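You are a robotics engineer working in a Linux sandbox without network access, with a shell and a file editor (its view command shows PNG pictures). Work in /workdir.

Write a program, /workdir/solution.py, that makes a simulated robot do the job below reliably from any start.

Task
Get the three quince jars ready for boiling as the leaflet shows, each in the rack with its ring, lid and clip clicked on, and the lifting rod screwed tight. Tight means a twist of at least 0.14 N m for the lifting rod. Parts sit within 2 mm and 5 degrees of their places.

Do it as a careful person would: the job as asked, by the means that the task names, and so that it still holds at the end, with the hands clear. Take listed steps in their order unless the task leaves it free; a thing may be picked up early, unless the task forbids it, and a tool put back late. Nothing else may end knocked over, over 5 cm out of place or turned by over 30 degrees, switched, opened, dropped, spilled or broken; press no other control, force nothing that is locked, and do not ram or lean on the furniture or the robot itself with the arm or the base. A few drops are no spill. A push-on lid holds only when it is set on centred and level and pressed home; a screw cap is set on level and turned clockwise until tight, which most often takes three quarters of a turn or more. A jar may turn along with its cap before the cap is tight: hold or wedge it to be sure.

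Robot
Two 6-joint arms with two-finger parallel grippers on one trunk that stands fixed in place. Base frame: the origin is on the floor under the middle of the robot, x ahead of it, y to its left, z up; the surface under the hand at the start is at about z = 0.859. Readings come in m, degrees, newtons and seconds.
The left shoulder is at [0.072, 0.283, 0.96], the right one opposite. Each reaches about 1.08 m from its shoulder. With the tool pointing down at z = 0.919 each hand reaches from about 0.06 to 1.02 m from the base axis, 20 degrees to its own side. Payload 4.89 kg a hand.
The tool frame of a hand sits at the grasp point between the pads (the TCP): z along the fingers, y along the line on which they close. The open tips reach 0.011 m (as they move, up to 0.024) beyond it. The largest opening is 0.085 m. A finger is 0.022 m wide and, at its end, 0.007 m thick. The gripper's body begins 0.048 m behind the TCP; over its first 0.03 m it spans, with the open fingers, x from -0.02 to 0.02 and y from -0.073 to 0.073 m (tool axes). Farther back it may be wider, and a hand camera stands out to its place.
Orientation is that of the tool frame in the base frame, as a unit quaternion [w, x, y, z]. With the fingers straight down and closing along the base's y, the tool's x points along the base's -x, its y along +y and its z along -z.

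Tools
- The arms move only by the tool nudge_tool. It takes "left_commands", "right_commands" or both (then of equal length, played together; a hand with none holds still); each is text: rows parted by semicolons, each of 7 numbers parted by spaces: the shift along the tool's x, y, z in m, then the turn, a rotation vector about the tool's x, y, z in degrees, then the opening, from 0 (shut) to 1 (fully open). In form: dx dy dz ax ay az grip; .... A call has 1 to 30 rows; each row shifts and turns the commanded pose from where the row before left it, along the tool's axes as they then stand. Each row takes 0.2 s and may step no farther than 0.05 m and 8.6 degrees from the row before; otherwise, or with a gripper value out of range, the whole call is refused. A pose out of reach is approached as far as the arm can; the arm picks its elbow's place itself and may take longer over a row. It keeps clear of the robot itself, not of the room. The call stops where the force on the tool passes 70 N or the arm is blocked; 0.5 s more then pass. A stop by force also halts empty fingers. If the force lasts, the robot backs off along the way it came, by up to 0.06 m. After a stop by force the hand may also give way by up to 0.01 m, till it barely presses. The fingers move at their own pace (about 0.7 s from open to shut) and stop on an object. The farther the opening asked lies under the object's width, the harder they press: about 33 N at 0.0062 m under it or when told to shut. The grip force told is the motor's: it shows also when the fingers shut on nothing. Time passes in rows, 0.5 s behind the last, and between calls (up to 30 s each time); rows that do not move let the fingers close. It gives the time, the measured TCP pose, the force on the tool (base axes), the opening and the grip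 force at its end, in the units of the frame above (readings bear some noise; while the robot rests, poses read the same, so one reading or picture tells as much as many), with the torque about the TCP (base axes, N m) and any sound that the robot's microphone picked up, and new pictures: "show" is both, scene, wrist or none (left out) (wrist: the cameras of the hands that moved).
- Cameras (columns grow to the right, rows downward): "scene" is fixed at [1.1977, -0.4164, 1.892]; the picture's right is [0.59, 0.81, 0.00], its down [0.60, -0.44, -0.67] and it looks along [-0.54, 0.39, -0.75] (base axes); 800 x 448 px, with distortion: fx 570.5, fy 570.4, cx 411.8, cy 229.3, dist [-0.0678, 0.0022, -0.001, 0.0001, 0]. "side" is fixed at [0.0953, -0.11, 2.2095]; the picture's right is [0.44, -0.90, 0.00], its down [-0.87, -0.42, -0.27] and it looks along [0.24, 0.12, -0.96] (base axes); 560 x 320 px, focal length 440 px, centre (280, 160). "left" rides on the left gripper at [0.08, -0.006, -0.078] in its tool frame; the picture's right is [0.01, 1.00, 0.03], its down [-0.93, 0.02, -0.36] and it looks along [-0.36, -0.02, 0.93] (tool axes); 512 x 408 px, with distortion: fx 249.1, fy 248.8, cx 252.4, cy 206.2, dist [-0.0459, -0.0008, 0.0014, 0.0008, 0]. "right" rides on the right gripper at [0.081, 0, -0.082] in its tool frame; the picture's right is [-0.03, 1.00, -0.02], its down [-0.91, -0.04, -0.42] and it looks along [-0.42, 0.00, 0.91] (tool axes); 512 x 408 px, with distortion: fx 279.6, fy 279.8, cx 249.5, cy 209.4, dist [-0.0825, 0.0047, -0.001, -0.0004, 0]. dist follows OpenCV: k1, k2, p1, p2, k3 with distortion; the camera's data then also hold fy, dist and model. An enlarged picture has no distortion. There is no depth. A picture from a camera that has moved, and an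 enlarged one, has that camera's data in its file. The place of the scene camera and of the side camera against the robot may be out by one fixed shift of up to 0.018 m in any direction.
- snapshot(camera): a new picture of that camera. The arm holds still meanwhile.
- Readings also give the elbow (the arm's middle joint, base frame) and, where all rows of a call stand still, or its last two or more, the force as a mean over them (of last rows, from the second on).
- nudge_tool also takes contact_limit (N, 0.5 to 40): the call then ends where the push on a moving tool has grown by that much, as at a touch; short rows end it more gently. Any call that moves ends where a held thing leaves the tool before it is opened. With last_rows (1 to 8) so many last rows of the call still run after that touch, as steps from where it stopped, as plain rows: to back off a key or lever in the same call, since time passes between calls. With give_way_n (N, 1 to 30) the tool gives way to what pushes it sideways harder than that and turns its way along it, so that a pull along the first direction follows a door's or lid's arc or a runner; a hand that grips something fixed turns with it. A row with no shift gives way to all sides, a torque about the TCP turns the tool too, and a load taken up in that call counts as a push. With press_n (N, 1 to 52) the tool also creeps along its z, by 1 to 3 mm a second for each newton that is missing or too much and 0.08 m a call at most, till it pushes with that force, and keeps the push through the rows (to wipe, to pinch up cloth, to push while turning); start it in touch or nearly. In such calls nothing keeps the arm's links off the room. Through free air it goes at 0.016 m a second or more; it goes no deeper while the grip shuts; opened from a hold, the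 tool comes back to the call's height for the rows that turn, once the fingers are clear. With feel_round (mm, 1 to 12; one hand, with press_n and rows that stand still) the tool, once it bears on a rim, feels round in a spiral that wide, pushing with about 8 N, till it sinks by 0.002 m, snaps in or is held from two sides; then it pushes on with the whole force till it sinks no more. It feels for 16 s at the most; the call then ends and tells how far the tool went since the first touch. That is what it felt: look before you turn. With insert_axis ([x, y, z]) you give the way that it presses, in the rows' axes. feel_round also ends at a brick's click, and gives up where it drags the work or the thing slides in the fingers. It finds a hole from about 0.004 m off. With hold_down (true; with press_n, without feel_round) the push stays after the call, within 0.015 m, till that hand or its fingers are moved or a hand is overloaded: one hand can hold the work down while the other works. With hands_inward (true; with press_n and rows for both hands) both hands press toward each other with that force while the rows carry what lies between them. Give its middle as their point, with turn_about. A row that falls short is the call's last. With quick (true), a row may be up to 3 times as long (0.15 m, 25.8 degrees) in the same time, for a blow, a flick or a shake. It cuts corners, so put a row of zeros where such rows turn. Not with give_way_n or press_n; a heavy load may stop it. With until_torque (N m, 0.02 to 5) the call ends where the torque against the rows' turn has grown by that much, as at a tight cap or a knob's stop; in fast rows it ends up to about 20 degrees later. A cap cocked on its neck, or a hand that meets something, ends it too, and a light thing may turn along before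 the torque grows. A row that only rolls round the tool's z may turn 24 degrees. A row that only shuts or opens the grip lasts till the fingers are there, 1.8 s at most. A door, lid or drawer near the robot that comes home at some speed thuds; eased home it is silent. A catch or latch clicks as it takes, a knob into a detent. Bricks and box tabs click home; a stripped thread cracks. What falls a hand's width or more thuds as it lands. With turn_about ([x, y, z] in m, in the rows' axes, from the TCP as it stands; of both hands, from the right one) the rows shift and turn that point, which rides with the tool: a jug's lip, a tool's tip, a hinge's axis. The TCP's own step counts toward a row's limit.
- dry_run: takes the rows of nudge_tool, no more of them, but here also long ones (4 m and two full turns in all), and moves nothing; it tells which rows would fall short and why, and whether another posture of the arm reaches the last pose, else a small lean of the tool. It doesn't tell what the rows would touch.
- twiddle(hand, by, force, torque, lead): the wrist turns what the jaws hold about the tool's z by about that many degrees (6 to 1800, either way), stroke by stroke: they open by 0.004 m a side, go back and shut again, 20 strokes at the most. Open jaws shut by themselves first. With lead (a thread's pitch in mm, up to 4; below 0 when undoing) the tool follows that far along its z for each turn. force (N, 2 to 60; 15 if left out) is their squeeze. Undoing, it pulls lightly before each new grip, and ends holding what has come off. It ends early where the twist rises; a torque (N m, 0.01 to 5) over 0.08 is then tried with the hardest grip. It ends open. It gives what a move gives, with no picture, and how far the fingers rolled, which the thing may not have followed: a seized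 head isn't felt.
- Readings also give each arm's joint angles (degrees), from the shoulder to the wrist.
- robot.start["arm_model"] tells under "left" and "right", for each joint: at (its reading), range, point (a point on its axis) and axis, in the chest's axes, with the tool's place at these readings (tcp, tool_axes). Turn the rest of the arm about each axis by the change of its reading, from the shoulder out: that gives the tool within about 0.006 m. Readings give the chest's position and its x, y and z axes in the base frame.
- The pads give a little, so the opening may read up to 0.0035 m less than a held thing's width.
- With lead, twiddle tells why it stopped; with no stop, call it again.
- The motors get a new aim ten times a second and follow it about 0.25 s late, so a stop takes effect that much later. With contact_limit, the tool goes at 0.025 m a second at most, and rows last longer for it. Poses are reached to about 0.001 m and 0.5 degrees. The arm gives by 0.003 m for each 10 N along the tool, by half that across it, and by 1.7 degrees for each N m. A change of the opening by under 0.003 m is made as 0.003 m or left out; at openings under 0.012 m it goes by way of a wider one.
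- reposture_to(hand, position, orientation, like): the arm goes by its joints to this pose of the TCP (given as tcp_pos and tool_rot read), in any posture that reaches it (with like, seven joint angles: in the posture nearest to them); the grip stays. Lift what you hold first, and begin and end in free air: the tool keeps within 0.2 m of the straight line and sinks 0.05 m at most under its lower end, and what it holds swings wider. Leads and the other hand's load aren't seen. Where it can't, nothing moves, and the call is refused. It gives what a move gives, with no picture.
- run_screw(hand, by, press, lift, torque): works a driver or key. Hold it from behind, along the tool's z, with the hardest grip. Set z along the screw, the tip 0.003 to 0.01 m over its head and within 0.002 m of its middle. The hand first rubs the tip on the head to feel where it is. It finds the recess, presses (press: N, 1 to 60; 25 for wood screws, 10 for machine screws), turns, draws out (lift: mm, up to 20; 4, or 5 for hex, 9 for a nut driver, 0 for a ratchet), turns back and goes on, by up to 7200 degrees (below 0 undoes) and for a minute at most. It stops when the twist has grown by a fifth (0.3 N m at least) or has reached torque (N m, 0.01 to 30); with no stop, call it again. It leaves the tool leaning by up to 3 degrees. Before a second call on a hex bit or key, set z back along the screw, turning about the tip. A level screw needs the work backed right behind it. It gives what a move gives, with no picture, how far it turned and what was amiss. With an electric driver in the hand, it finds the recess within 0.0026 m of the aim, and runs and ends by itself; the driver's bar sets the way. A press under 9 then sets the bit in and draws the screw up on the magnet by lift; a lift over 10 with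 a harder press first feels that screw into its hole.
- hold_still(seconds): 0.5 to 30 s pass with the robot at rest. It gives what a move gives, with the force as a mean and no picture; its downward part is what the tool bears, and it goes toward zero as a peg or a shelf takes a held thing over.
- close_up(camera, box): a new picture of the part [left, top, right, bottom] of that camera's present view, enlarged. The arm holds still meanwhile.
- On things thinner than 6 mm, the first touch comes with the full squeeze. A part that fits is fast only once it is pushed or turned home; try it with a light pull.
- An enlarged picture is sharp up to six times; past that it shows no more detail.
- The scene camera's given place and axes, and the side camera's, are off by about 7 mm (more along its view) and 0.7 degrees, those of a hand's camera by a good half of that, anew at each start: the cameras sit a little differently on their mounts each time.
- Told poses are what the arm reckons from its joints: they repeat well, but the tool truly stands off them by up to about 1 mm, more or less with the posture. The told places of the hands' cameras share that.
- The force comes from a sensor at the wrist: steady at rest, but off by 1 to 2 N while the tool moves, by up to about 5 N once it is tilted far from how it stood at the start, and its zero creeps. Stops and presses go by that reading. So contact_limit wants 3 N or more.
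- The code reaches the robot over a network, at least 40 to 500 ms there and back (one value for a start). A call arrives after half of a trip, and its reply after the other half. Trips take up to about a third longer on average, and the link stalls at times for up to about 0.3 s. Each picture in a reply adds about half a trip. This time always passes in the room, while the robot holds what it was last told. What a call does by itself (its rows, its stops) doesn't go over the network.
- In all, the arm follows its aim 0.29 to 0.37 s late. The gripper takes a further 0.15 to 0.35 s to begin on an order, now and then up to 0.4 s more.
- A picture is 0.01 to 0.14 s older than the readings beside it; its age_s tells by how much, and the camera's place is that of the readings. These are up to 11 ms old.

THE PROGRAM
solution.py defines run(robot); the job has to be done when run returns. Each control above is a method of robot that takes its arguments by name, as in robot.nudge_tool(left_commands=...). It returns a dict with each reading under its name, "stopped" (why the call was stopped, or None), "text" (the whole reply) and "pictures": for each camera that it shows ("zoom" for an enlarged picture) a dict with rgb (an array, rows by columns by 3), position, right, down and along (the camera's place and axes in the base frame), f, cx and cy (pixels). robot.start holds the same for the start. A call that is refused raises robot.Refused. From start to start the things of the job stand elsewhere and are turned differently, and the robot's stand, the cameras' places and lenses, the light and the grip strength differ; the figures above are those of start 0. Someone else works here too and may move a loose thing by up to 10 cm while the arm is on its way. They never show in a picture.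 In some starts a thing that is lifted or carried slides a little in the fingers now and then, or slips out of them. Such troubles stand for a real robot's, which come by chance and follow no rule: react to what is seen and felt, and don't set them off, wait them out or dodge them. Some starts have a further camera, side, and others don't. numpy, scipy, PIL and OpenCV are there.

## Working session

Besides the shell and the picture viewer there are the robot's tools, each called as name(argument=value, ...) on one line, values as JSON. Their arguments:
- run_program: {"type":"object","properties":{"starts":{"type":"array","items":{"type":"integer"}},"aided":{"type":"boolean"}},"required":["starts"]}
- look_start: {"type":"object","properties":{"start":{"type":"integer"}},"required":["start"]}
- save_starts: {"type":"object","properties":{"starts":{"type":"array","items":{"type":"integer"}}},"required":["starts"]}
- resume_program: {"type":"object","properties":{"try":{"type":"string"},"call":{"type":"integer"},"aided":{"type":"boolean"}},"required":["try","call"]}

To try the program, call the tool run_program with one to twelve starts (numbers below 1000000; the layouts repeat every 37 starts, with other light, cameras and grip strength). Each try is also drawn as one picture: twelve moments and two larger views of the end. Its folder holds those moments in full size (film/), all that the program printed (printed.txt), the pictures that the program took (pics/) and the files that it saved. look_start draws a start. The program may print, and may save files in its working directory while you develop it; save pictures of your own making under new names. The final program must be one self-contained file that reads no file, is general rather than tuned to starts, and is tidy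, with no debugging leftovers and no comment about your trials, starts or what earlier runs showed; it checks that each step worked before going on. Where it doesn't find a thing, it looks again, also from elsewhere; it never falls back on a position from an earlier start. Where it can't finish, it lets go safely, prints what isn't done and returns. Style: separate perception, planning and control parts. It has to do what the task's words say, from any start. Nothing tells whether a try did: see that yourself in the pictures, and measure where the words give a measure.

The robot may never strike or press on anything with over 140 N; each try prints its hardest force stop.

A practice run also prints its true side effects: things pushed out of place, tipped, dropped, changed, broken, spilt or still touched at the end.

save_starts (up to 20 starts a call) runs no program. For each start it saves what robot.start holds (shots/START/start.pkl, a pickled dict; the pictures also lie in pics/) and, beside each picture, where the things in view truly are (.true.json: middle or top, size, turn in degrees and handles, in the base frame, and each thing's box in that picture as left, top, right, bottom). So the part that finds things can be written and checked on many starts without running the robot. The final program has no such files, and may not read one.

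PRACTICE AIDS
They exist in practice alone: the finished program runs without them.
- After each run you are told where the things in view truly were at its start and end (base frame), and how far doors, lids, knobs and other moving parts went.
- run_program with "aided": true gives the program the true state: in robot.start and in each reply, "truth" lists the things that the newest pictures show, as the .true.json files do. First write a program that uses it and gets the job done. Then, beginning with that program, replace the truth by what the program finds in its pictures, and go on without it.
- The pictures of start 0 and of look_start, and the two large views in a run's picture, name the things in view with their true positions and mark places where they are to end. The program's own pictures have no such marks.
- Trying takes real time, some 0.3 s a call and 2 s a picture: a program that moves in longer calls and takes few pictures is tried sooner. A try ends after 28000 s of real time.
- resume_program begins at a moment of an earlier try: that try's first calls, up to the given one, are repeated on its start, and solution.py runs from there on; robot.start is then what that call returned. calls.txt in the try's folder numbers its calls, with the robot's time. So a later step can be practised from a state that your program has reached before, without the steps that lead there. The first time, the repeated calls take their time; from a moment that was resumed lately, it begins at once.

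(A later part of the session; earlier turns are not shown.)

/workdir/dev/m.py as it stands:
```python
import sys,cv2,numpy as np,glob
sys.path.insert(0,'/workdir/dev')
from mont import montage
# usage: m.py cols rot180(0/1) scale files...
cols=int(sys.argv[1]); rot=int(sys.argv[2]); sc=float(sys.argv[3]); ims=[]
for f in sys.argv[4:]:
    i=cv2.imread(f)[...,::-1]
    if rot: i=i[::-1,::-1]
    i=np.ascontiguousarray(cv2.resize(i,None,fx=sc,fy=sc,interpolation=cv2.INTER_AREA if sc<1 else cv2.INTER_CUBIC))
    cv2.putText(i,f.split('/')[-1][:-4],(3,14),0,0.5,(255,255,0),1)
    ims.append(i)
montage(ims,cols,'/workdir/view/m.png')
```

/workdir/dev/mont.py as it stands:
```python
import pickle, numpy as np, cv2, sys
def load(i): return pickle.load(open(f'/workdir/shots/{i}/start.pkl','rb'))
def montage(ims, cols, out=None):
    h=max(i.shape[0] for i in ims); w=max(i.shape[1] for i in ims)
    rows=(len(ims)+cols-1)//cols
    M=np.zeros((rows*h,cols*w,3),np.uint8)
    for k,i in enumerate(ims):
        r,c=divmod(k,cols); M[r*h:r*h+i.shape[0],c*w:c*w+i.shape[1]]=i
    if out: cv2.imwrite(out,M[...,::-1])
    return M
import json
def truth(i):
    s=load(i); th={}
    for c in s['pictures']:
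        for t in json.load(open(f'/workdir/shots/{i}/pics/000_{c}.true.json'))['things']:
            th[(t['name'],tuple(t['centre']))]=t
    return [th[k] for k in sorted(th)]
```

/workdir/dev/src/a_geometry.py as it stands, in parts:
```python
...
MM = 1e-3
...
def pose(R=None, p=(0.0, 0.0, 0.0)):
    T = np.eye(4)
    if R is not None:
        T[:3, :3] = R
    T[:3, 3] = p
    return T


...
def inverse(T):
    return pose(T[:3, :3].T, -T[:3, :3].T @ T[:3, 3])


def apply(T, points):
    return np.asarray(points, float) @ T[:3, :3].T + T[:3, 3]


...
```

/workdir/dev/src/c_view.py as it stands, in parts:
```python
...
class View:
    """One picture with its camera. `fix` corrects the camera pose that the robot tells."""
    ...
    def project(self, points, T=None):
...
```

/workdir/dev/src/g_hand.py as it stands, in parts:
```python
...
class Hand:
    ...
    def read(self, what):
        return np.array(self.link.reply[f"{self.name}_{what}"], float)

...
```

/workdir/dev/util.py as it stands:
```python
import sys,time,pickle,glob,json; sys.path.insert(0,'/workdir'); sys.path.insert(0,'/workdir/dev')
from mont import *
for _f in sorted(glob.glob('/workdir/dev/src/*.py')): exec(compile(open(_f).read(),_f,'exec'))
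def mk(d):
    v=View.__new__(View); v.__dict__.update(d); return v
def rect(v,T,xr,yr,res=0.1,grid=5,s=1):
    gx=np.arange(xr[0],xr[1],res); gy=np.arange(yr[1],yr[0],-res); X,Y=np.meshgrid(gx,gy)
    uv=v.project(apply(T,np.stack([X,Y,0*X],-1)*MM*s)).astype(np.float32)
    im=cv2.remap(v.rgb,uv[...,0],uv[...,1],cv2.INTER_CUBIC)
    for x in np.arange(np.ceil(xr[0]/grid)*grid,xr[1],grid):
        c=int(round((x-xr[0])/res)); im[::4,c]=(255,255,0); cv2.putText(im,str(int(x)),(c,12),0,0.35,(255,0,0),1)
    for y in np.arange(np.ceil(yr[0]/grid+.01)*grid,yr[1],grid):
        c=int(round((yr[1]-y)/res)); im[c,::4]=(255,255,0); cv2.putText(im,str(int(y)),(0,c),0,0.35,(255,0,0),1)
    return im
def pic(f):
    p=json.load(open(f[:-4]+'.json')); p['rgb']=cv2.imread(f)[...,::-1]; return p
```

View /workdir/view/m.png

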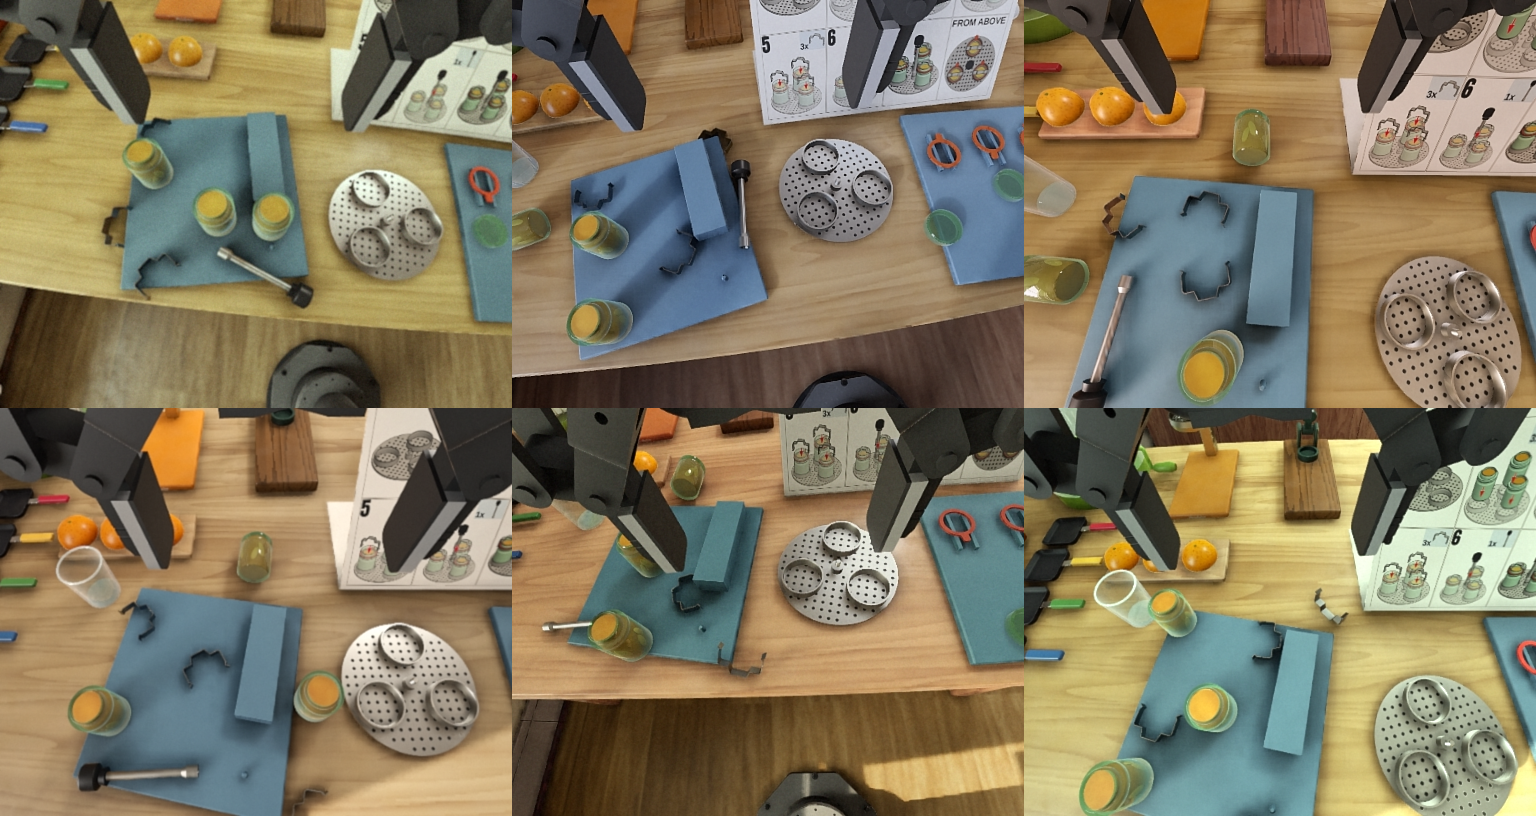

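View /workdir/view/n.png

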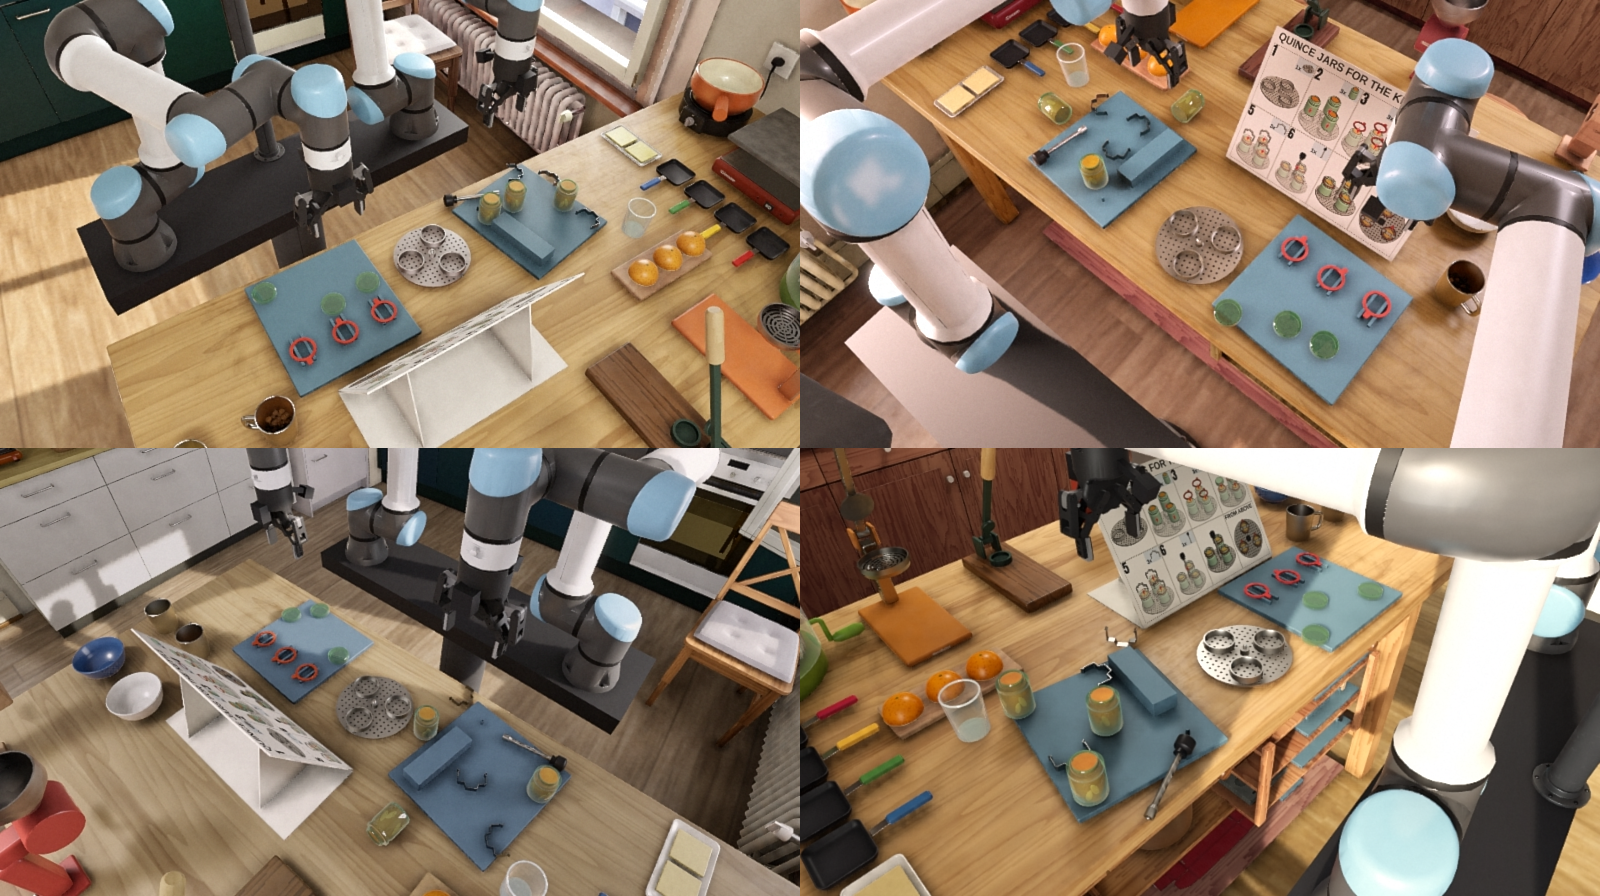

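```bash
cd /workdir && df -h . | tail -1 && du -sh runs shots && python3 - <<'E'
import sys; sys.path.insert(0,'dev')
from util import *
s=load(0)
for h in ('left','right'):
    m=s['arm_model'][h]; print(type(m), m if h=='left' else m)
P=np.array([[*load(i)['left_tcp_pos'],*load(i)['right_tcp_pos'],*load(i)['chest position']] for i in range(40)])
print(P.min(0),P.max(0))
Q=np.array([[*load(i)['left_joint angles'],*load(i)['right_joint angles']] for i in range(40)]); print(Q.min(0),Q.max(0))
F=np.array([[load(i)['pictures'][h]['f'] for h in ('left','right')] for i in range(40)]); print(F.min(),F.max())
M=[]
for i in range(40):
    s=load(i)
    for h in ('left','right'):
        R=Rotation.from_quat(np.roll(s[h+'_tool_rot'],-1)).as_matrix(); m=inverse(pose(R,s[h+'_tcp_pos']))@View(s['pictures'][h]).told; M.append([*m[:3,3],*m[:3,2]])
M=np.array(M); print(M.min(0).round(3),M.max(0).round(3))
E
```

```text
/dev/vda        252G  1.8G   80G   3% /
209M	runs
169M	shots
<class 'dict'> {'at': [-5.14, -7.22, 0.0, 95.06, 87.81, 90.0, -5.09], 'range': [[-170.0, 170.0], [-95.0, 112.0], [0.0, 0.0], [2.0, 164.0], [-66.0, 273.0], [-170.0, 170.0], [-175.0, 175.0]], 'point': [[0.06, 0.42, 0.0], [0.0724, 0.2826, 0.0], [0.0724, 0.2826, 0.0], [0.0074, 0.4082, 0.4216], [0.3975, 0.4434, 0.4364], [0.4089, 0.3169, 0.4364], [0.5085, 0.3258, 0.3364]], 'axis': [[0.0, 0.0, -1.0], [-0.0896, 0.996, 0.0], [0.0, 0.0, 0.0], [-0.0896, 0.996, 0.0], [0.0896, -0.996, 0.0], [0.996, 0.0896, -0.0004], [0.0004, 0.0001, 1.0]], 'slides': [False, False, False, False, False, False, False], 'tcp': [0.5084, 0.3258, 0.1944], 'tool_axes': [[-1.0, -0.0009, 0.0004], [-0.0009, 1.0, -0.0001], [-0.0004, -0.0001, -1.0]]}
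<class 'dict'> {'at': [18.43, 9.21, 0.0, 80.26, 89.49, 89.94, 18.5], 'range': [[-170.0, 170.0], [-95.0, 112.0], [0.0, 0.0], [2.0, 164.0], [-66.0, 273.0], [-170.0, 170.0], [-175.0, 175.0]], 'point': [[0.06, -0.42, 0.0], [0.0164, -0.2891, 0.0], [0.0164, -0.2891, 0.0], [0.1224, -0.3919, 0.4195], [0.4942, -0.268, 0.4231], [0.4541, -0.1475, 0.4231], [0.549, -0.1157, 0.3232]], 'axis': [[0.0, 0.0, 1.0], [-0.3161, 0.9487, 0.0], [0.0, 0.0, 0.0], [-0.3161, 0.9487, 0.0], [0.3161, -0.9487, 0.0], [-0.9487, -0.3161, -0.0003], [-0.0001, 0.0011, -1.0]], 'slides': [False, False, False, False, False, False, False], 'tcp': [0.549, -0.1156, 0.1811], 'tool_axes': [[-1.0, 0.0014, 0.0001], [0.0014, 1.0, 0.0011], [-0.0001, 0.0011, -1.0]]}
[ 3.8450e-01  1.8000e-03  1.0953e+00  4.5200e-01 -4.9170e-01  1.0938e+00
 -2.0000e-04 -2.0000e-04  9.5980e-01] [ 6.4710e-01  3.8780e-01  1.2147e+00  6.3640e-01 -1.1570e-01  1.2119e+00
  2.0000e-04  2.0000e-04  9.6040e-01]
[-10.9  -9.9   0.   78.2  79.5  89.7 -10.9 -23.3 -15.2   0.   79.3  79.6
  89.9 -23.2] [ 37.3  11.2   0.   97.9  96.7  90.2  37.3  20.8  13.5   0.  101.7  97.
  90.1  20.8]
227.5 314.7
[ 0.075 -0.006 -0.085 -0.494 -0.069  0.868] [ 0.087  0.006 -0.078 -0.353  0.066  0.935]
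```

```bash
cd /workdir
python3 - <<'E'
import sys; sys.path.insert(0,'/workdir/dev')
from util import *
d=pickle.load(open('runs/005_start15/data.pkl','rb'))
print(type(d), d.keys() if isinstance(d,dict) else len(d))
for k,v in (d.items() if isinstance(d,dict) else enumerate(d)): print(k,type(v), len(v) if hasattr(v,'__len__') else v)
E
ls runs/005_start15/pics/*.png | wc -l
```

```text
<class 'dict'> dict_keys(['shots', 's', 'fix', 'rack', 'T0'])
shots <class 'dict'> 9
s <class 'numpy.float64'> 0.9501106057240052
fix <class 'tuple'> 2
rack <class 'tuple'> 2
T0 <class 'list'> 16
41
```

```bash
cd /workdir && python3 - <<'E'
import sys; sys.path.insert(0,'/workdir/dev')
from util import *
d=pickle.load(open('runs/005_start15/data.pkl','rb'))
for k,v in d['shots'].items(): print(k,type(v),len(v),type(v[0]) if not isinstance(v,dict) else v.keys())
E
python3 dev/m.py 6 1 0.5 $(ls runs/005_start15/pics/*zoom.png | tail -24)
```

```text
clip <class 'list'> 3 <class 'dict'>
jar <class 'list'> 3 <class 'dict'>
lid <class 'list'> 3 <class 'dict'>
ring <class 'list'> 2 <class 'dict'>
stud <class 'list'> 2 <class 'dict'>
rack <class 'list'> 1 <class 'dict'>
rod <class 'list'> 1 <class 'dict'>
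grip <class 'list'> 5 <class 'dict'>
own <class 'list'> 5 <class 'dict'>
```

View /workdir/view/m.png

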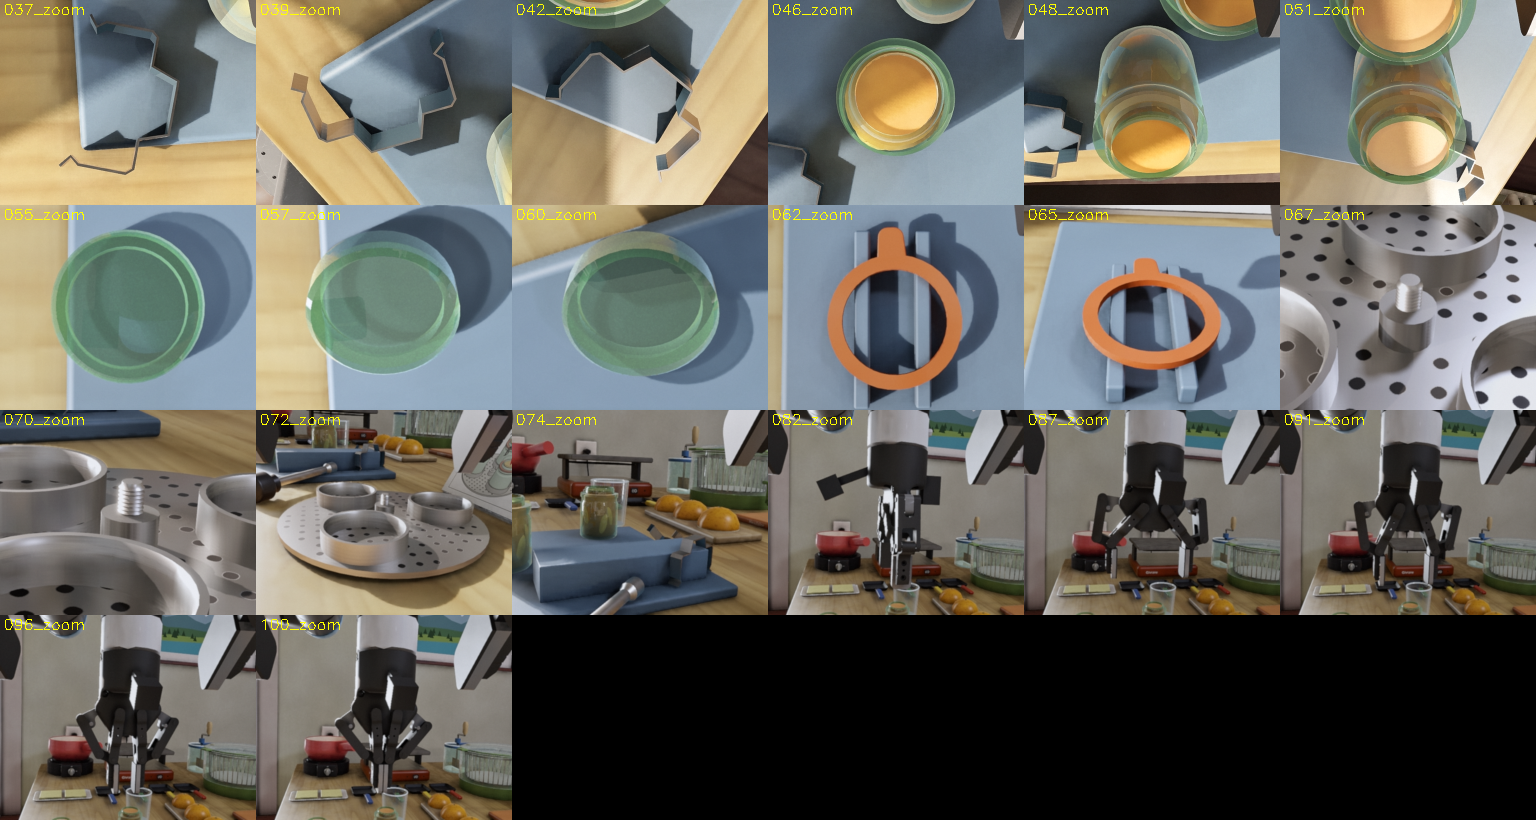

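run_program(starts=[2,6,14,15,18,25,32,36], aided=true)

```text
start 2: the program ran to its end; ended at 74 s after 60 calls; force stops 0; side effects: none; picture: runs/012_start2/film.png
truly, at the start (base frame, m): bottling rack middle [0.617, 0.106, 0.872], turned -73.0 degrees; bottling jar middle [0.452, 0.427, 0.904], turned -7.0 degrees; rubber ring middle [0.655, -0.073, 0.879], turned -4.0 degrees; glass lid middle [0.532, -0.031, 0.876], turned -16.0 degrees; bottling jar middle [0.588, 0.589, 0.883], turned 17.0 degrees; rubber ring middle [0.662, -0.156, 0.879], turned 175.0 degrees; glass lid middle [0.585, -0.16, 0.876], turned 57.0 degrees; bottling jar middle [0.562, 0.443, 0.904], turned 84.0 degrees; rubber ring middle [0.662, -0.238, 0.879], turned 4.0 degrees; glass lid middle [0.539, -0.236, 0.876], turned 85.0 degrees; spring clip middle [0.726, 0.289, 0.864], turned 60.0 degrees; spring clip middle [0.635, 0.482, 0.875], turned -87.0 degrees; spring clip middle [0.535, 0.338, 0.875], turned -22.0 degrees; lifting rod middle [0.603, 0.249, 0.875], turned -80.0 degrees; bottling rack right board middle [0.596, -0.156, 0.868], turned -90.0 degrees; bottling rack left board middle [0.57, 0.378, 0.878], turned -77.0 degrees
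truly, at the end (base frame, m): bottling rack middle [0.617, 0.106, 0.872], turned -73.0 degrees; bottling jar middle [0.452, 0.427, 0.904], turned -7.0 degrees; rubber ring middle [0.655, -0.073, 0.879], turned -4.0 degrees; glass lid middle [0.532, -0.031, 0.876], turned -16.0 degrees; bottling jar middle [0.588, 0.589, 0.883], turned 17.0 degrees; rubber ring middle [0.662, -0.156, 0.879], turned 175.0 degrees; glass lid middle [0.585, -0.16, 0.876], turned 57.0 degrees; bottling jar middle [0.562, 0.443, 0.904], turned 84.0 degrees; rubber ring middle [0.662, -0.238, 0.879], turned 4.0 degrees; glass lid middle [0.539, -0.236, 0.876], turned 85.0 degrees; spring clip middle [0.726, 0.289, 0.864], turned 60.0 degrees; spring clip middle [0.635, 0.482, 0.875], turned -87.0 degrees; spring clip middle [0.535, 0.338, 0.875], turned -22.0 degrees; lifting rod middle [0.603, 0.249, 0.875], turned -80.0 degrees; bottling rack left board middle [0.57, 0.378, 0.878], turned -77.0 degrees; bottling rack right board middle [0.596, -0.156, 0.868], turned -90.0 degrees

start 6: the program ran to its end; ended at 75 s after 60 calls; force stops 0; side effects: none; picture: runs/012_start6/film.png
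truly, at the start (base frame, m): bottling rack middle [0.579, 0.083, 0.869], turned -82.0 degrees; bottling jar middle [0.417, 0.439, 0.901], turned 123.0 degrees; rubber ring middle [0.677, -0.094, 0.875], turned 13.0 degrees; glass lid middle [0.48, -0.085, 0.872], turned -26.0 degrees; bottling jar middle [0.658, 0.413, 0.901], turned -135.0 degrees; rubber ring middle [0.679, -0.177, 0.875], turned -2.0 degrees; glass lid middle [0.49, -0.166, 0.872], turned 80.0 degrees; bottling jar middle [0.717, 0.337, 0.894], turned 102.0 degrees; rubber ring middle [0.687, -0.262, 0.875], turned -1.0 degrees; glass lid middle [0.577, -0.229, 0.872], turned -30.0 degrees; spring clip middle [0.482, 0.229, 0.86], turned -167.0 degrees; spring clip middle [0.56, 0.382, 0.871], turned -20.0 degrees; spring clip middle [0.655, 0.5, 0.871], turned 57.0 degrees; lifting rod middle [0.445, 0.338, 0.872], turned 115.0 degrees; bottling rack right board middle [0.612, -0.178, 0.864], turned -88.0 degrees; bottling rack left board middle [0.542, 0.395, 0.874], turned -81.0 degrees
truly, at the end (base frame, m): bottling rack middle [0.579, 0.083, 0.869], turned -82.0 degrees; bottling jar middle [0.417, 0.439, 0.901], turned 123.0 degrees; rubber ring middle [0.677, -0.094, 0.875], turned 13.0 degrees; glass lid middle [0.48, -0.085, 0.872], turned -26.0 degrees; bottling jar middle [0.658, 0.413, 0.901], turned -135.0 degrees; rubber ring middle [0.679, -0.177, 0.875], turned -2.0 degrees; glass lid middle [0.49, -0.166, 0.872], turned 80.0 degrees; bottling jar middle [0.717, 0.337, 0.894], turned 102.0 degrees; rubber ring middle [0.687, -0.262, 0.875], turned -1.0 degrees; glass lid middle [0.577, -0.229, 0.872], turned -30.0 degrees; spring clip middle [0.482, 0.229, 0.86], turned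 -167.0 degrees; spring clip middle [0.56, 0.382, 0.871], turned -20.0 degrees; spring clip middle [0.655, 0.5, 0.871], turned 57.0 degrees; lifting rod middle [0.445, 0.338, 0.872], turned 115.0 degrees; bottling rack left board middle [0.542, 0.395, 0.874], turned -81.0 degrees; bottling rack right board middle [0.612, -0.178, 0.864], turned -88.0 degrees
truly, parts that move: fondue fork drawer slides from 0 (shut) to 361 (open) mm: 0 at the start, 0 to 0 on the way, 0 at the end

start 14: the program ran to its end; ended at 77 s after 60 calls; force stops 0; side effects: none; picture: runs/012_start14/film.png
truly, at the start (base frame, m): bottling rack middle [0.469, 0.106, 0.873], turned 104.0 degrees; bottling jar middle [0.453, 0.375, 0.905], turned -173.0 degrees; rubber ring middle [0.575, -0.056, 0.88], turned -3.0 degrees; glass lid middle [0.384, -0.03, 0.877], turned 157.0 degrees; bottling jar middle [0.535, 0.589, 0.884], turned 175.0 degrees; rubber ring middle [0.566, -0.148, 0.88], turned -24.0 degrees; glass lid middle [0.432, -0.131, 0.877], turned 24.0 degrees; bottling jar middle [0.732, 0.345, 0.884], turned 90.0 degrees; rubber ring middle [0.562, -0.242, 0.88], turned 172.0 degrees; glass lid middle [0.441, -0.205, 0.877], turned 122.0 degrees; spring clip middle [0.627, 0.402, 0.875], turned 75.0 degrees; spring clip middle [0.611, 0.517, 0.875], turned -139.0 degrees; spring clip middle [0.532, 0.396, 0.875], turned -79.0 degrees; lifting rod middle [0.469, 0.5, 0.882], turned -7.0 degrees; bottling rack left board middle [0.528, 0.4, 0.878], turned -96.0 degrees; bottling rack right board middle [0.505, -0.144, 0.868], turned -94.0 degrees
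truly, at the end (base frame, m): bottling rack middle [0.469, 0.106, 0.873], turned 104.0 degrees; bottling jar middle [0.453, 0.375, 0.905], turned -173.0 degrees; rubber ring middle [0.575, -0.056, 0.88], turned -3.0 degrees; glass lid middle [0.384, -0.03, 0.877], turned 157.0 degrees; bottling jar middle [0.535, 0.589, 0.884], turned 175.0 degrees; rubber ring middle [0.566, -0.148, 0.88], turned -24.0 degrees; glass lid middle [0.432, -0.131, 0.877], turned 24.0 degrees; bottling jar middle [0.732, 0.345, 0.884], turned 90.0 degrees; rubber ring middle [0.562, -0.242, 0.88], turned 172.0 degrees; glass lid middle [0.441, -0.205, 0.877], turned 122.0 degrees; spring clip middle [0.627, 0.402, 0.875], turned 75.0 degrees; spring clip middle [0.611, 0.517, 0.875], turned -139.0 degrees; spring clip middle [0.532, 0.396, 0.875], turned -79.0 degrees; lifting rod middle [0.469, 0.5, 0.882], turned -7.0 degrees; bottling rack left board middle [0.528, 0.4, 0.878], turned -96.0 degrees; hazelnut cup middle [0.68, -0.362, 0.896], turned -121.0 degrees

start 15: the program ran to its end; ended at 84 s after 60 calls; force stops 0; side effects: none; picture: runs/012_start15/film.png
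truly, at the start (base frame, m): bottling rack middle [0.551, 0.078, 0.882], turned -95.0 degrees; bottling jar middle [0.413, 0.406, 0.914], turned 33.0 degrees; rubber ring middle [0.564, -0.104, 0.89], turned 5.0 degrees; glass lid middle [0.426, -0.085, 0.887], turned -85.0 degrees; bottling jar middle [0.554, 0.445, 0.914], turned 81.0 degrees; rubber ring middle [0.57, -0.195, 0.89], turned -173.0 degrees; glass lid middle [0.388, -0.219, 0.887], turned -64.0 degrees; bottling jar middle [0.487, 0.381, 0.914], turned -150.0 degrees; rubber ring middle [0.576, -0.286, 0.89], turned -2.0 degrees; glass lid middle [0.484, -0.297, 0.887], turned -41.0 degrees; spring clip middle [0.64, 0.392, 0.884], turned 25.0 degrees; spring clip middle [0.365, 0.465, 0.885], turned -11.0 degrees; spring clip middle [0.601, 0.271, 0.901], turned -153.0 degrees; lifting rod middle [0.539, 0.254, 0.948], turned -136.0 degrees; bottling rack right board middle [0.502, -0.197, 0.878], turned -88.0 degrees; bottling rack left board middle [0.491, 0.363, 0.888], turned -86.0 degrees
truly, at the end (base frame, m): bottling rack middle [0.551, 0.078, 0.882], turned -95.0 degrees; bottling jar middle [0.413, 0.406, 0.914], turned 33.0 degrees; rubber ring middle [0.564, -0.104, 0.89], turned 5.0 degrees; glass lid middle [0.426, -0.085, 0.887], turned -85.0 degrees; bottling jar middle [0.554, 0.445, 0.914], turned 81.0 degrees; rubber ring middle [0.57, -0.195, 0.89], turned -173.0 degrees; glass lid middle [0.388, -0.219, 0.887], turned -64.0 degrees; bottling jar middle [0.487, 0.381, 0.914], turned -150.0 degrees; rubber ring middle [0.576, -0.286, 0.89], turned -2.0 degrees; glass lid middle [0.484, -0.297, 0.887], turned -41.0 degrees; spring clip middle [0.64, 0.392, 0.884], turned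 25.0 degrees; spring clip middle [0.365, 0.465, 0.885], turned -11.0 degrees; spring clip middle [0.601, 0.271, 0.901], turned -153.0 degrees; lifting rod middle [0.539, 0.254, 0.948], turned -136.0 degrees; bottling rack left board middle [0.491, 0.363, 0.888], turned -86.0 degrees; bottling rack right board middle [0.502, -0.197, 0.878], turned -88.0 degrees
truly, parts that move: fondue fork drawer slides from 0 (shut) to 361 (open) mm: 0 at the start, 0 to 0 on the way, 0 at the end

start 18: the program ran to its end; ended at 75 s after 60 calls; force stops 0; side effects: none; picture: runs/012_start18/film.png
truly, at the start (base frame, m): bottling rack middle [0.569, 0.092, 0.877], turned -87.0 degrees; bottling jar middle [0.511, 0.488, 0.909], turned 20.0 degrees; rubber ring middle [0.618, -0.095, 0.884], turned -23.0 degrees; glass lid middle [0.521, -0.077, 0.882], turned -152.0 degrees; bottling jar middle [0.543, 0.22, 0.898], turned -70.0 degrees; rubber ring middle [0.615, -0.178, 0.884], turned -20.0 degrees; glass lid middle [0.436, -0.24, 0.882], turned 156.0 degrees; bottling jar middle [0.765, 0.305, 0.888], turned 86.0 degrees; rubber ring middle [0.613, -0.264, 0.884], turned -15.0 degrees; glass lid middle [0.5, -0.287, 0.882], turned 10.0 degrees; spring clip middle [0.409, 0.232, 0.868], turned 174.0 degrees; spring clip middle [0.583, 0.371, 0.88], turned 122.0 degrees; spring clip middle [0.653, 0.476, 0.88], turned 43.0 degrees; lifting rod middle [0.444, 0.434, 0.886], turned -83.0 degrees; bottling rack right board middle [0.552, -0.18, 0.873], turned -91.0 degrees; bottling rack left board middle [0.557, 0.377, 0.883], turned -97.0 degrees
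truly, at the end (base frame, m): bottling rack middle [0.569, 0.092, 0.877], turned -87.0 degrees; bottling jar middle [0.511, 0.488, 0.909], turned 20.0 degrees; rubber ring middle [0.618, -0.095, 0.884], turned -23.0 degrees; glass lid middle [0.521, -0.077, 0.882], turned -152.0 degrees; bottling jar middle [0.543, 0.22, 0.898], turned -70.0 degrees; rubber ring middle [0.615, -0.178, 0.884], turned -20.0 degrees; glass lid middle [0.436, -0.24, 0.882], turned 156.0 degrees; bottling jar middle [0.765, 0.305, 0.888], turned 86.0 degrees; rubber ring middle [0.613, -0.264, 0.884], turned -15.0 degrees; glass lid middle [0.5, -0.287, 0.882], turned 10.0 degrees; spring clip middle [0.409, 0.232, 0.868], turned 174.0 degrees; spring clip middle [0.583, 0.371, 0.88], turned 122.0 degrees; spring clip middle [0.653, 0.476, 0.88], turned 43.0 degrees; lifting rod middle [0.444, 0.434, 0.886], turned -83.0 degrees; bottling rack left board middle [0.557, 0.377, 0.883], turned -97.0 degrees; bottling rack right board middle [0.552, -0.18, 0.873], turned -91.0 degrees

start 25: the program ran to its end; ended at 76 s after 60 calls; force stops 0; side effects: none; picture: runs/012_start25/film.png
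truly, at the start (base frame, m): bottling rack middle [0.611, -0.044, 0.884], turned -106.0 degrees; bottling jar middle [0.651, 0.247, 0.916], turned -102.0 degrees; rubber ring middle [0.664, -0.238, 0.89], turned -175.0 degrees; glass lid middle [0.494, -0.273, 0.888], turned -9.0 degrees; bottling jar middle [0.515, 0.254, 0.916], turned 161.0 degrees; rubber ring middle [0.663, -0.335, 0.89], turned -177.0 degrees; glass lid middle [0.48, -0.372, 0.888], turned 71.0 degrees; bottling jar middle [0.839, 0.202, 0.896], turned -99.0 degrees; rubber ring middle [0.658, -0.433, 0.89], turned 162.0 degrees; glass lid middle [0.522, -0.43, 0.888], turned 0.0 degrees; spring clip middle [0.478, 0.099, 0.89], turned -106.0 degrees; spring clip middle [0.766, 0.296, 0.887], turned -94.0 degrees; spring clip middle [0.587, 0.183, 0.887], turned -169.0 degrees; lifting rod middle [0.551, 0.349, 0.889], turned 86.0 degrees; bottling rack left board middle [0.639, 0.218, 0.89], turned -101.0 degrees; bottling rack right board middle [0.595, -0.334, 0.879], turned -91.0 degrees
truly, at the end (base frame, m): bottling rack middle [0.611, -0.044, 0.884], turned -106.0 degrees; bottling jar middle [0.651, 0.247, 0.916], turned -102.0 degrees; rubber ring middle [0.664, -0.238, 0.89], turned -175.0 degrees; glass lid middle [0.494, -0.273, 0.888], turned -9.0 degrees; bottling jar middle [0.515, 0.254, 0.916], turned 161.0 degrees; rubber ring middle [0.663, -0.335, 0.89], turned -177.0 degrees; glass lid middle [0.48, -0.372, 0.888], turned 71.0 degrees; bottling jar middle [0.839, 0.202, 0.896], turned -99.0 degrees; rubber ring middle [0.658, -0.433, 0.89], turned 162.0 degrees; glass lid middle [0.522, -0.43, 0.888], turned 0.0 degrees; spring clip middle [0.478, 0.099, 0.89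], turned -106.0 degrees; spring clip middle [0.766, 0.296, 0.887], turned -94.0 degrees; spring clip middle [0.587, 0.183, 0.887], turned -169.0 degrees; lifting rod middle [0.551, 0.349, 0.889], turned 86.0 degrees; bottling rack right board middle [0.595, -0.334, 0.879], turned -91.0 degrees; bottling rack left board middle [0.639, 0.218, 0.89], turned -101.0 degrees
truly, parts that move: fondue fork drawer slides from 0 (shut) to 361 (open) mm: 0 at the start, 0 to 0 on the way, 0 at the end

start 32: the program ran to its end; ended at 79 s after 60 calls; force stops 0; side effects: none; picture: runs/012_start32/film.png
truly, at the start (base frame, m): bottling rack middle [0.683, -0.018, 0.867], turned -82.0 degrees; bottling jar middle [0.55, 0.347, 0.899], turned -80.0 degrees; rubber ring middle [0.762, -0.182, 0.875], turned 7.0 degrees; glass lid middle [0.568, -0.222, 0.872], turned -110.0 degrees; bottling jar middle [0.563, 0.193, 0.899], turned -41.0 degrees; rubber ring middle [0.764, -0.272, 0.875], turned 180.0 degrees; glass lid middle [0.688, -0.284, 0.872], turned -124.0 degrees; bottling jar middle [0.755, 0.402, 0.899], turned -70.0 degrees; rubber ring middle [0.764, -0.358, 0.875], turned 4.0 degrees; glass lid middle [0.686, -0.357, 0.872], turned 70.0 degrees; spring clip middle [0.808, 0.233, 0.87], turned 134.0 degrees; spring clip middle [0.714, 0.272, 0.87], turned -41.0 degrees; spring clip middle [0.836, 0.147, 0.859], turned 25.0 degrees; lifting rod middle [0.761, 0.15, 0.933], turned 9.0 degrees; bottling rack left board middle [0.673, 0.262, 0.873], turned -79.0 degrees; bottling rack right board middle [0.699, -0.272, 0.863], turned -89.0 degrees
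truly, at the end (base frame, m): bottling rack middle [0.683, -0.018, 0.867], turned -82.0 degrees; bottling jar middle [0.55, 0.347, 0.899], turned -80.0 degrees; rubber ring middle [0.762, -0.182, 0.875], turned 7.0 degrees; glass lid middle [0.568, -0.222, 0.872], turned -110.0 degrees; bottling jar middle [0.563, 0.193, 0.899], turned -41.0 degrees; rubber ring middle [0.764, -0.272, 0.875], turned 180.0 degrees; glass lid middle [0.688, -0.284, 0.872], turned -124.0 degrees; bottling jar middle [0.755, 0.402, 0.899], turned -70.0 degrees; rubber ring middle [0.764, -0.358, 0.875], turned 4.0 degrees; glass lid middle [0.686, -0.357, 0.872], turned 70.0 degrees; spring clip middle [0.808, 0.233, 0.87], turned 134.0 degrees; spring clip middle [0.714, 0.272, 0.87], turned -41.0 degrees; spring clip middle [0.836, 0.147, 0.859], turned 25.0 degrees; lifting rod middle [0.761, 0.15, 0.933], turned 9.0 degrees; bottling rack left board middle [0.673, 0.262, 0.873], turned -79.0 degrees; bottling rack right board middle [0.699, -0.272, 0.863], turned -89.0 degrees

start 36: the program ran to its end; ended at 82 s after 60 calls; force stops 0; side effects: none; picture: runs/012_start36/film.png
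truly, at the start (base frame, m): bottling rack middle [0.48, 0.114, 0.865], turned -81.0 degrees; bottling jar middle [0.542, 0.414, 0.898], turned 18.0 degrees; rubber ring middle [0.572, -0.063, 0.872], turned 175.0 degrees; glass lid middle [0.399, -0.009, 0.87], turned -10.0 degrees; bottling jar middle [0.46, 0.522, 0.898], turned 39.0 degrees; rubber ring middle [0.562, -0.154, 0.872], turned -3.0 degrees; glass lid middle [0.462, -0.115, 0.87], turned 106.0 degrees; bottling jar middle [0.685, 0.483, 0.898], turned 47.0 degrees; rubber ring middle [0.557, -0.251, 0.872], turned 175.0 degrees; glass lid middle [0.388, -0.224, 0.87], turned 10.0 degrees; spring clip middle [0.641, 0.339, 0.868], turned -10.0 degrees; spring clip middle [0.528, 0.5, 0.868], turned -107.0 degrees; spring clip middle [0.688, 0.237, 0.87], turned 36.0 degrees; lifting rod middle [0.388, 0.43, 0.869], turned 158.0 degrees; hazelnut cup middle [0.653, -0.382, 0.888], turned -124.0 degrees; bottling rack left board middle [0.543, 0.4, 0.871], turned -105.0 degrees
truly, at the end (base frame, m): bottling rack middle [0.48, 0.114, 0.865], turned -81.0 degrees; bottling jar middle [0.542, 0.414, 0.898], turned 18.0 degrees; rubber ring middle [0.572, -0.063, 0.872], turned 175.0 degrees; glass lid middle [0.399, -0.009, 0.87], turned -10.0 degrees; bottling jar middle [0.46, 0.522, 0.898], turned 39.0 degrees; rubber ring middle [0.562, -0.154, 0.872], turned -3.0 degrees; glass lid middle [0.462, -0.115, 0.87], turned 106.0 degrees; bottling jar middle [0.685, 0.483, 0.898], turned 47.0 degrees; rubber ring middle [0.557, -0.251, 0.872], turned 175.0 degrees; glass lid middle [0.388, -0.224, 0.87], turned 10.0 degrees; spring clip middle [0.641, 0.339, 0.868], turned -10.0 degrees; spring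 clip middle [0.528, 0.5, 0.868], turned -107.0 degrees; spring clip middle [0.688, 0.237, 0.87], turned 36.0 degrees; lifting rod middle [0.388, 0.43, 0.869], turned 158.0 degrees; bottling rack left board middle [0.543, 0.4, 0.871], turned -105.0 degrees; hazelnut cup middle [0.653, -0.382, 0.888], turned -124.0 degrees
truly, parts that move: fondue fork drawer slides from 0 (shut) to 361 (open) mm: 0 at the start, 0 to 0 on the way, 0 at the end
```

```bash
cd /workdir; awk 'NR%2' /tmp/mon.txt | tr '\n' ';'; for d in runs/012_*; do tail -1 $d/log.txt | cut -c1-30; done; grep -hE "STOP|\|" runs/012_*/log.txt | cut -c1-250 | head; grep -v '^#' runs/012_start2/log.txt | head -14
cat > dev/util.py <<'E'
import sys,time,pickle,glob,json; sys.path.insert(0,'/workdir'); sys.path.insert(0,'/workdir/dev')
from mont import *
for _f in sorted(glob.glob('/workdir/dev/src/*.py')): exec(compile(open(_f).read(),_f,'exec'))
np.set_printoptions(precision=3,suppress=True,linewidth=160)
def mk(d):
    v=View.__new__(View); v.__dict__.update(d)
    if v.rgb.ndim<3: v.rgb=cv2.imdecode(v.rgb,1)
    return v
def data(run):
    d=pickle.load(open(f'/workdir/runs/{run}/data.pkl','rb'))
    return {k:([mk(x) for x in v] if isinstance(v,list) and v and isinstance(v[0],dict) and 'rgb' in v[0] else v) for k,v in d.items()}
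def rect(v,T,xr,yr,res=0.1,grid=5,s=1):
    gx=np.arange(xr[0],xr[1],res); gy=np.arange(yr[1],yr[0],-res); X,Y=np.meshgrid(gx,gy)
    uv=v.project(apply(T,np.stack([X,Y,0*X],-1)*MM*s)).astype(np.float32)
    im=cv2.remap(v.rgb,uv[...,0],uv[...,1],cv2.INTER_CUBIC)
    for x in np.arange(np.ceil(xr[0]/grid)*grid,xr[1],grid):
        c=int(round((x-xr[0])/res)); im[::4,c]=(255,255,0); cv2.putText(im,str(int(x)),(c,12),0,0.35,(255,0,0),1)
    for y in np.arange(np.ceil(yr[0]/grid+.01)*grid,yr[1],grid):
        c=int(round((yr[1]-y)/res)); im[c,::4]=(255,255,0); cv2.putText(im,str(int(y)),(0,c),0,0.35,(255,0,0),1)
    return im
def pic(f):
    p=json.load(open(f[:-4]+'.json')); p['rgb']=cv2.imread(f)[...,::-1]; return p
def show(ims,cols,sc=1,flip=False,out='m'):
    montage([np.ascontiguousarray(cv2.resize(i[::-1,::-1] if flip else i,None,fx=sc,fy=sc,interpolation=cv2.INTER_AREA if sc<1 else cv2.INTER_CUBIC)) for i in ims],cols,f'/workdir/view/{out}.png')
E
python3 - <<'E'
import sys; sys.path.insert(0,'/workdir/dev')
from util import *
ims=[]
for r in ('012_start14','012_start32'):
    d=data(r)
    for k in ('aheadleft','aheadright','highleft','findleft'):
        v=d[k][min(1,len(d[k])-1)]; t=time.time(); m=v.free; print(time.time()-t,v.size,v.f,v.centre); im=v.rgb.copy(); im[cv2.Canny(m*255,10,20)>0]=(255,0,0); ims.append(im)
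show(ims,4,.75,True)
E
```

```text
12:24:22 1 15.7188 0.11;12:24:42 1 15.7188 0.08;12:25:02 1 15.7188 0.12;12:25:22 1 15.7188 0.09;12:25:42 17 506.844 0.30;12:26:02 17 534.5 0.22;12:26:22 17 544.648 0.22;12:26:42 24 701.832 0.24;12:27:02 17 539.039 0.17;12:27:22 17 548.605 0.12;12:27:42 1 15.7188 0.09;#60 [62s] t=76.8 nudge_tool {'
#60 [64s] t=83.7 nudge_tool {'
#60 [62s] t=74.5 nudge_tool {'
#60 [57s] t=73.6 nudge_tool {'
#60 [62s] t=75.9 nudge_tool {'
#60 [62s] t=79.4 nudge_tool {'
#60 [65s] t=81.4 nudge_tool {'
#60 [61s] t=75.4 nudge_tool {'
8.8252 [8.8, 12.3, 0.0, 87.4, 99.4, 90.2, 8.7]
-0.4835 [-0.4, 10.3, 0.0, 98.9, 109.0, 65.0, -0.5]
-66.9179 [18.1, 19.9, 0.0, 80.3, 100.3, 89.9, -66.8]
24.5981 [24.7, 24.4, 0.0, 71.2, 95.5, 90.1, 24.6]
21.0338 [22.3, 4.2, 0.0, 109.6, 132.4, 97.2, 21.0]
101.4501 [16.6, 17.5, 0.0, 83.6, 101.0, 90.1, 101.4]
16.227 [16.0, 24.9, 0.0, 81.2, 106.0, 90.1, 16.2]
-29.7961 [29.8, 26.4, 0.0, 70.7, 97.0, 89.9, 29.8]
-25.2128 [23.0, 21.4, 0.0, 88.0, 119.7, 67.2, 25.2]
51.6044 [33.3, 34.1, 0.0, 61.3, 95.2, 89.9, -51.7]
-41.1267 [41.1, 49.2, 0.0, 32.7, 81.8, 89.9, 41.1]
-41.6963 [43.5, 25.4, 0.0, 84.7, 124.8, 103.5, 41.7]
-119.0495 [34.0, 41.6, 0.0, 48.7, 90.0, 90.2, 119.0]
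-33.6078 [33.5, 42.0, 0.0, 55.7, 97.7, 90.2, 33.6]
0.013028860092163086 [512 410] [230.6 230.6] [253.1 211.1]
0.009540081024169922 [512 410] [260.6 260.6] [253.7 212. ]
0.00954127311706543 [512 410] [230.6 230.6] [253.1 211.1]
0.009584665298461914 [512 410] [455.8 455.8] [425.2 202.7]
0.009972095489501953 [512 410] [267. 267.] [251.3 215.5]
0.010513544082641602 [512 410] [269.4 269.4] [267.1 205.8]
0.012718915939331055 [512 410] [267. 267.] [251.3 215.5]
0.009641647338867188 [512 410] [472.6 472.6] [410.3 272.6]
```

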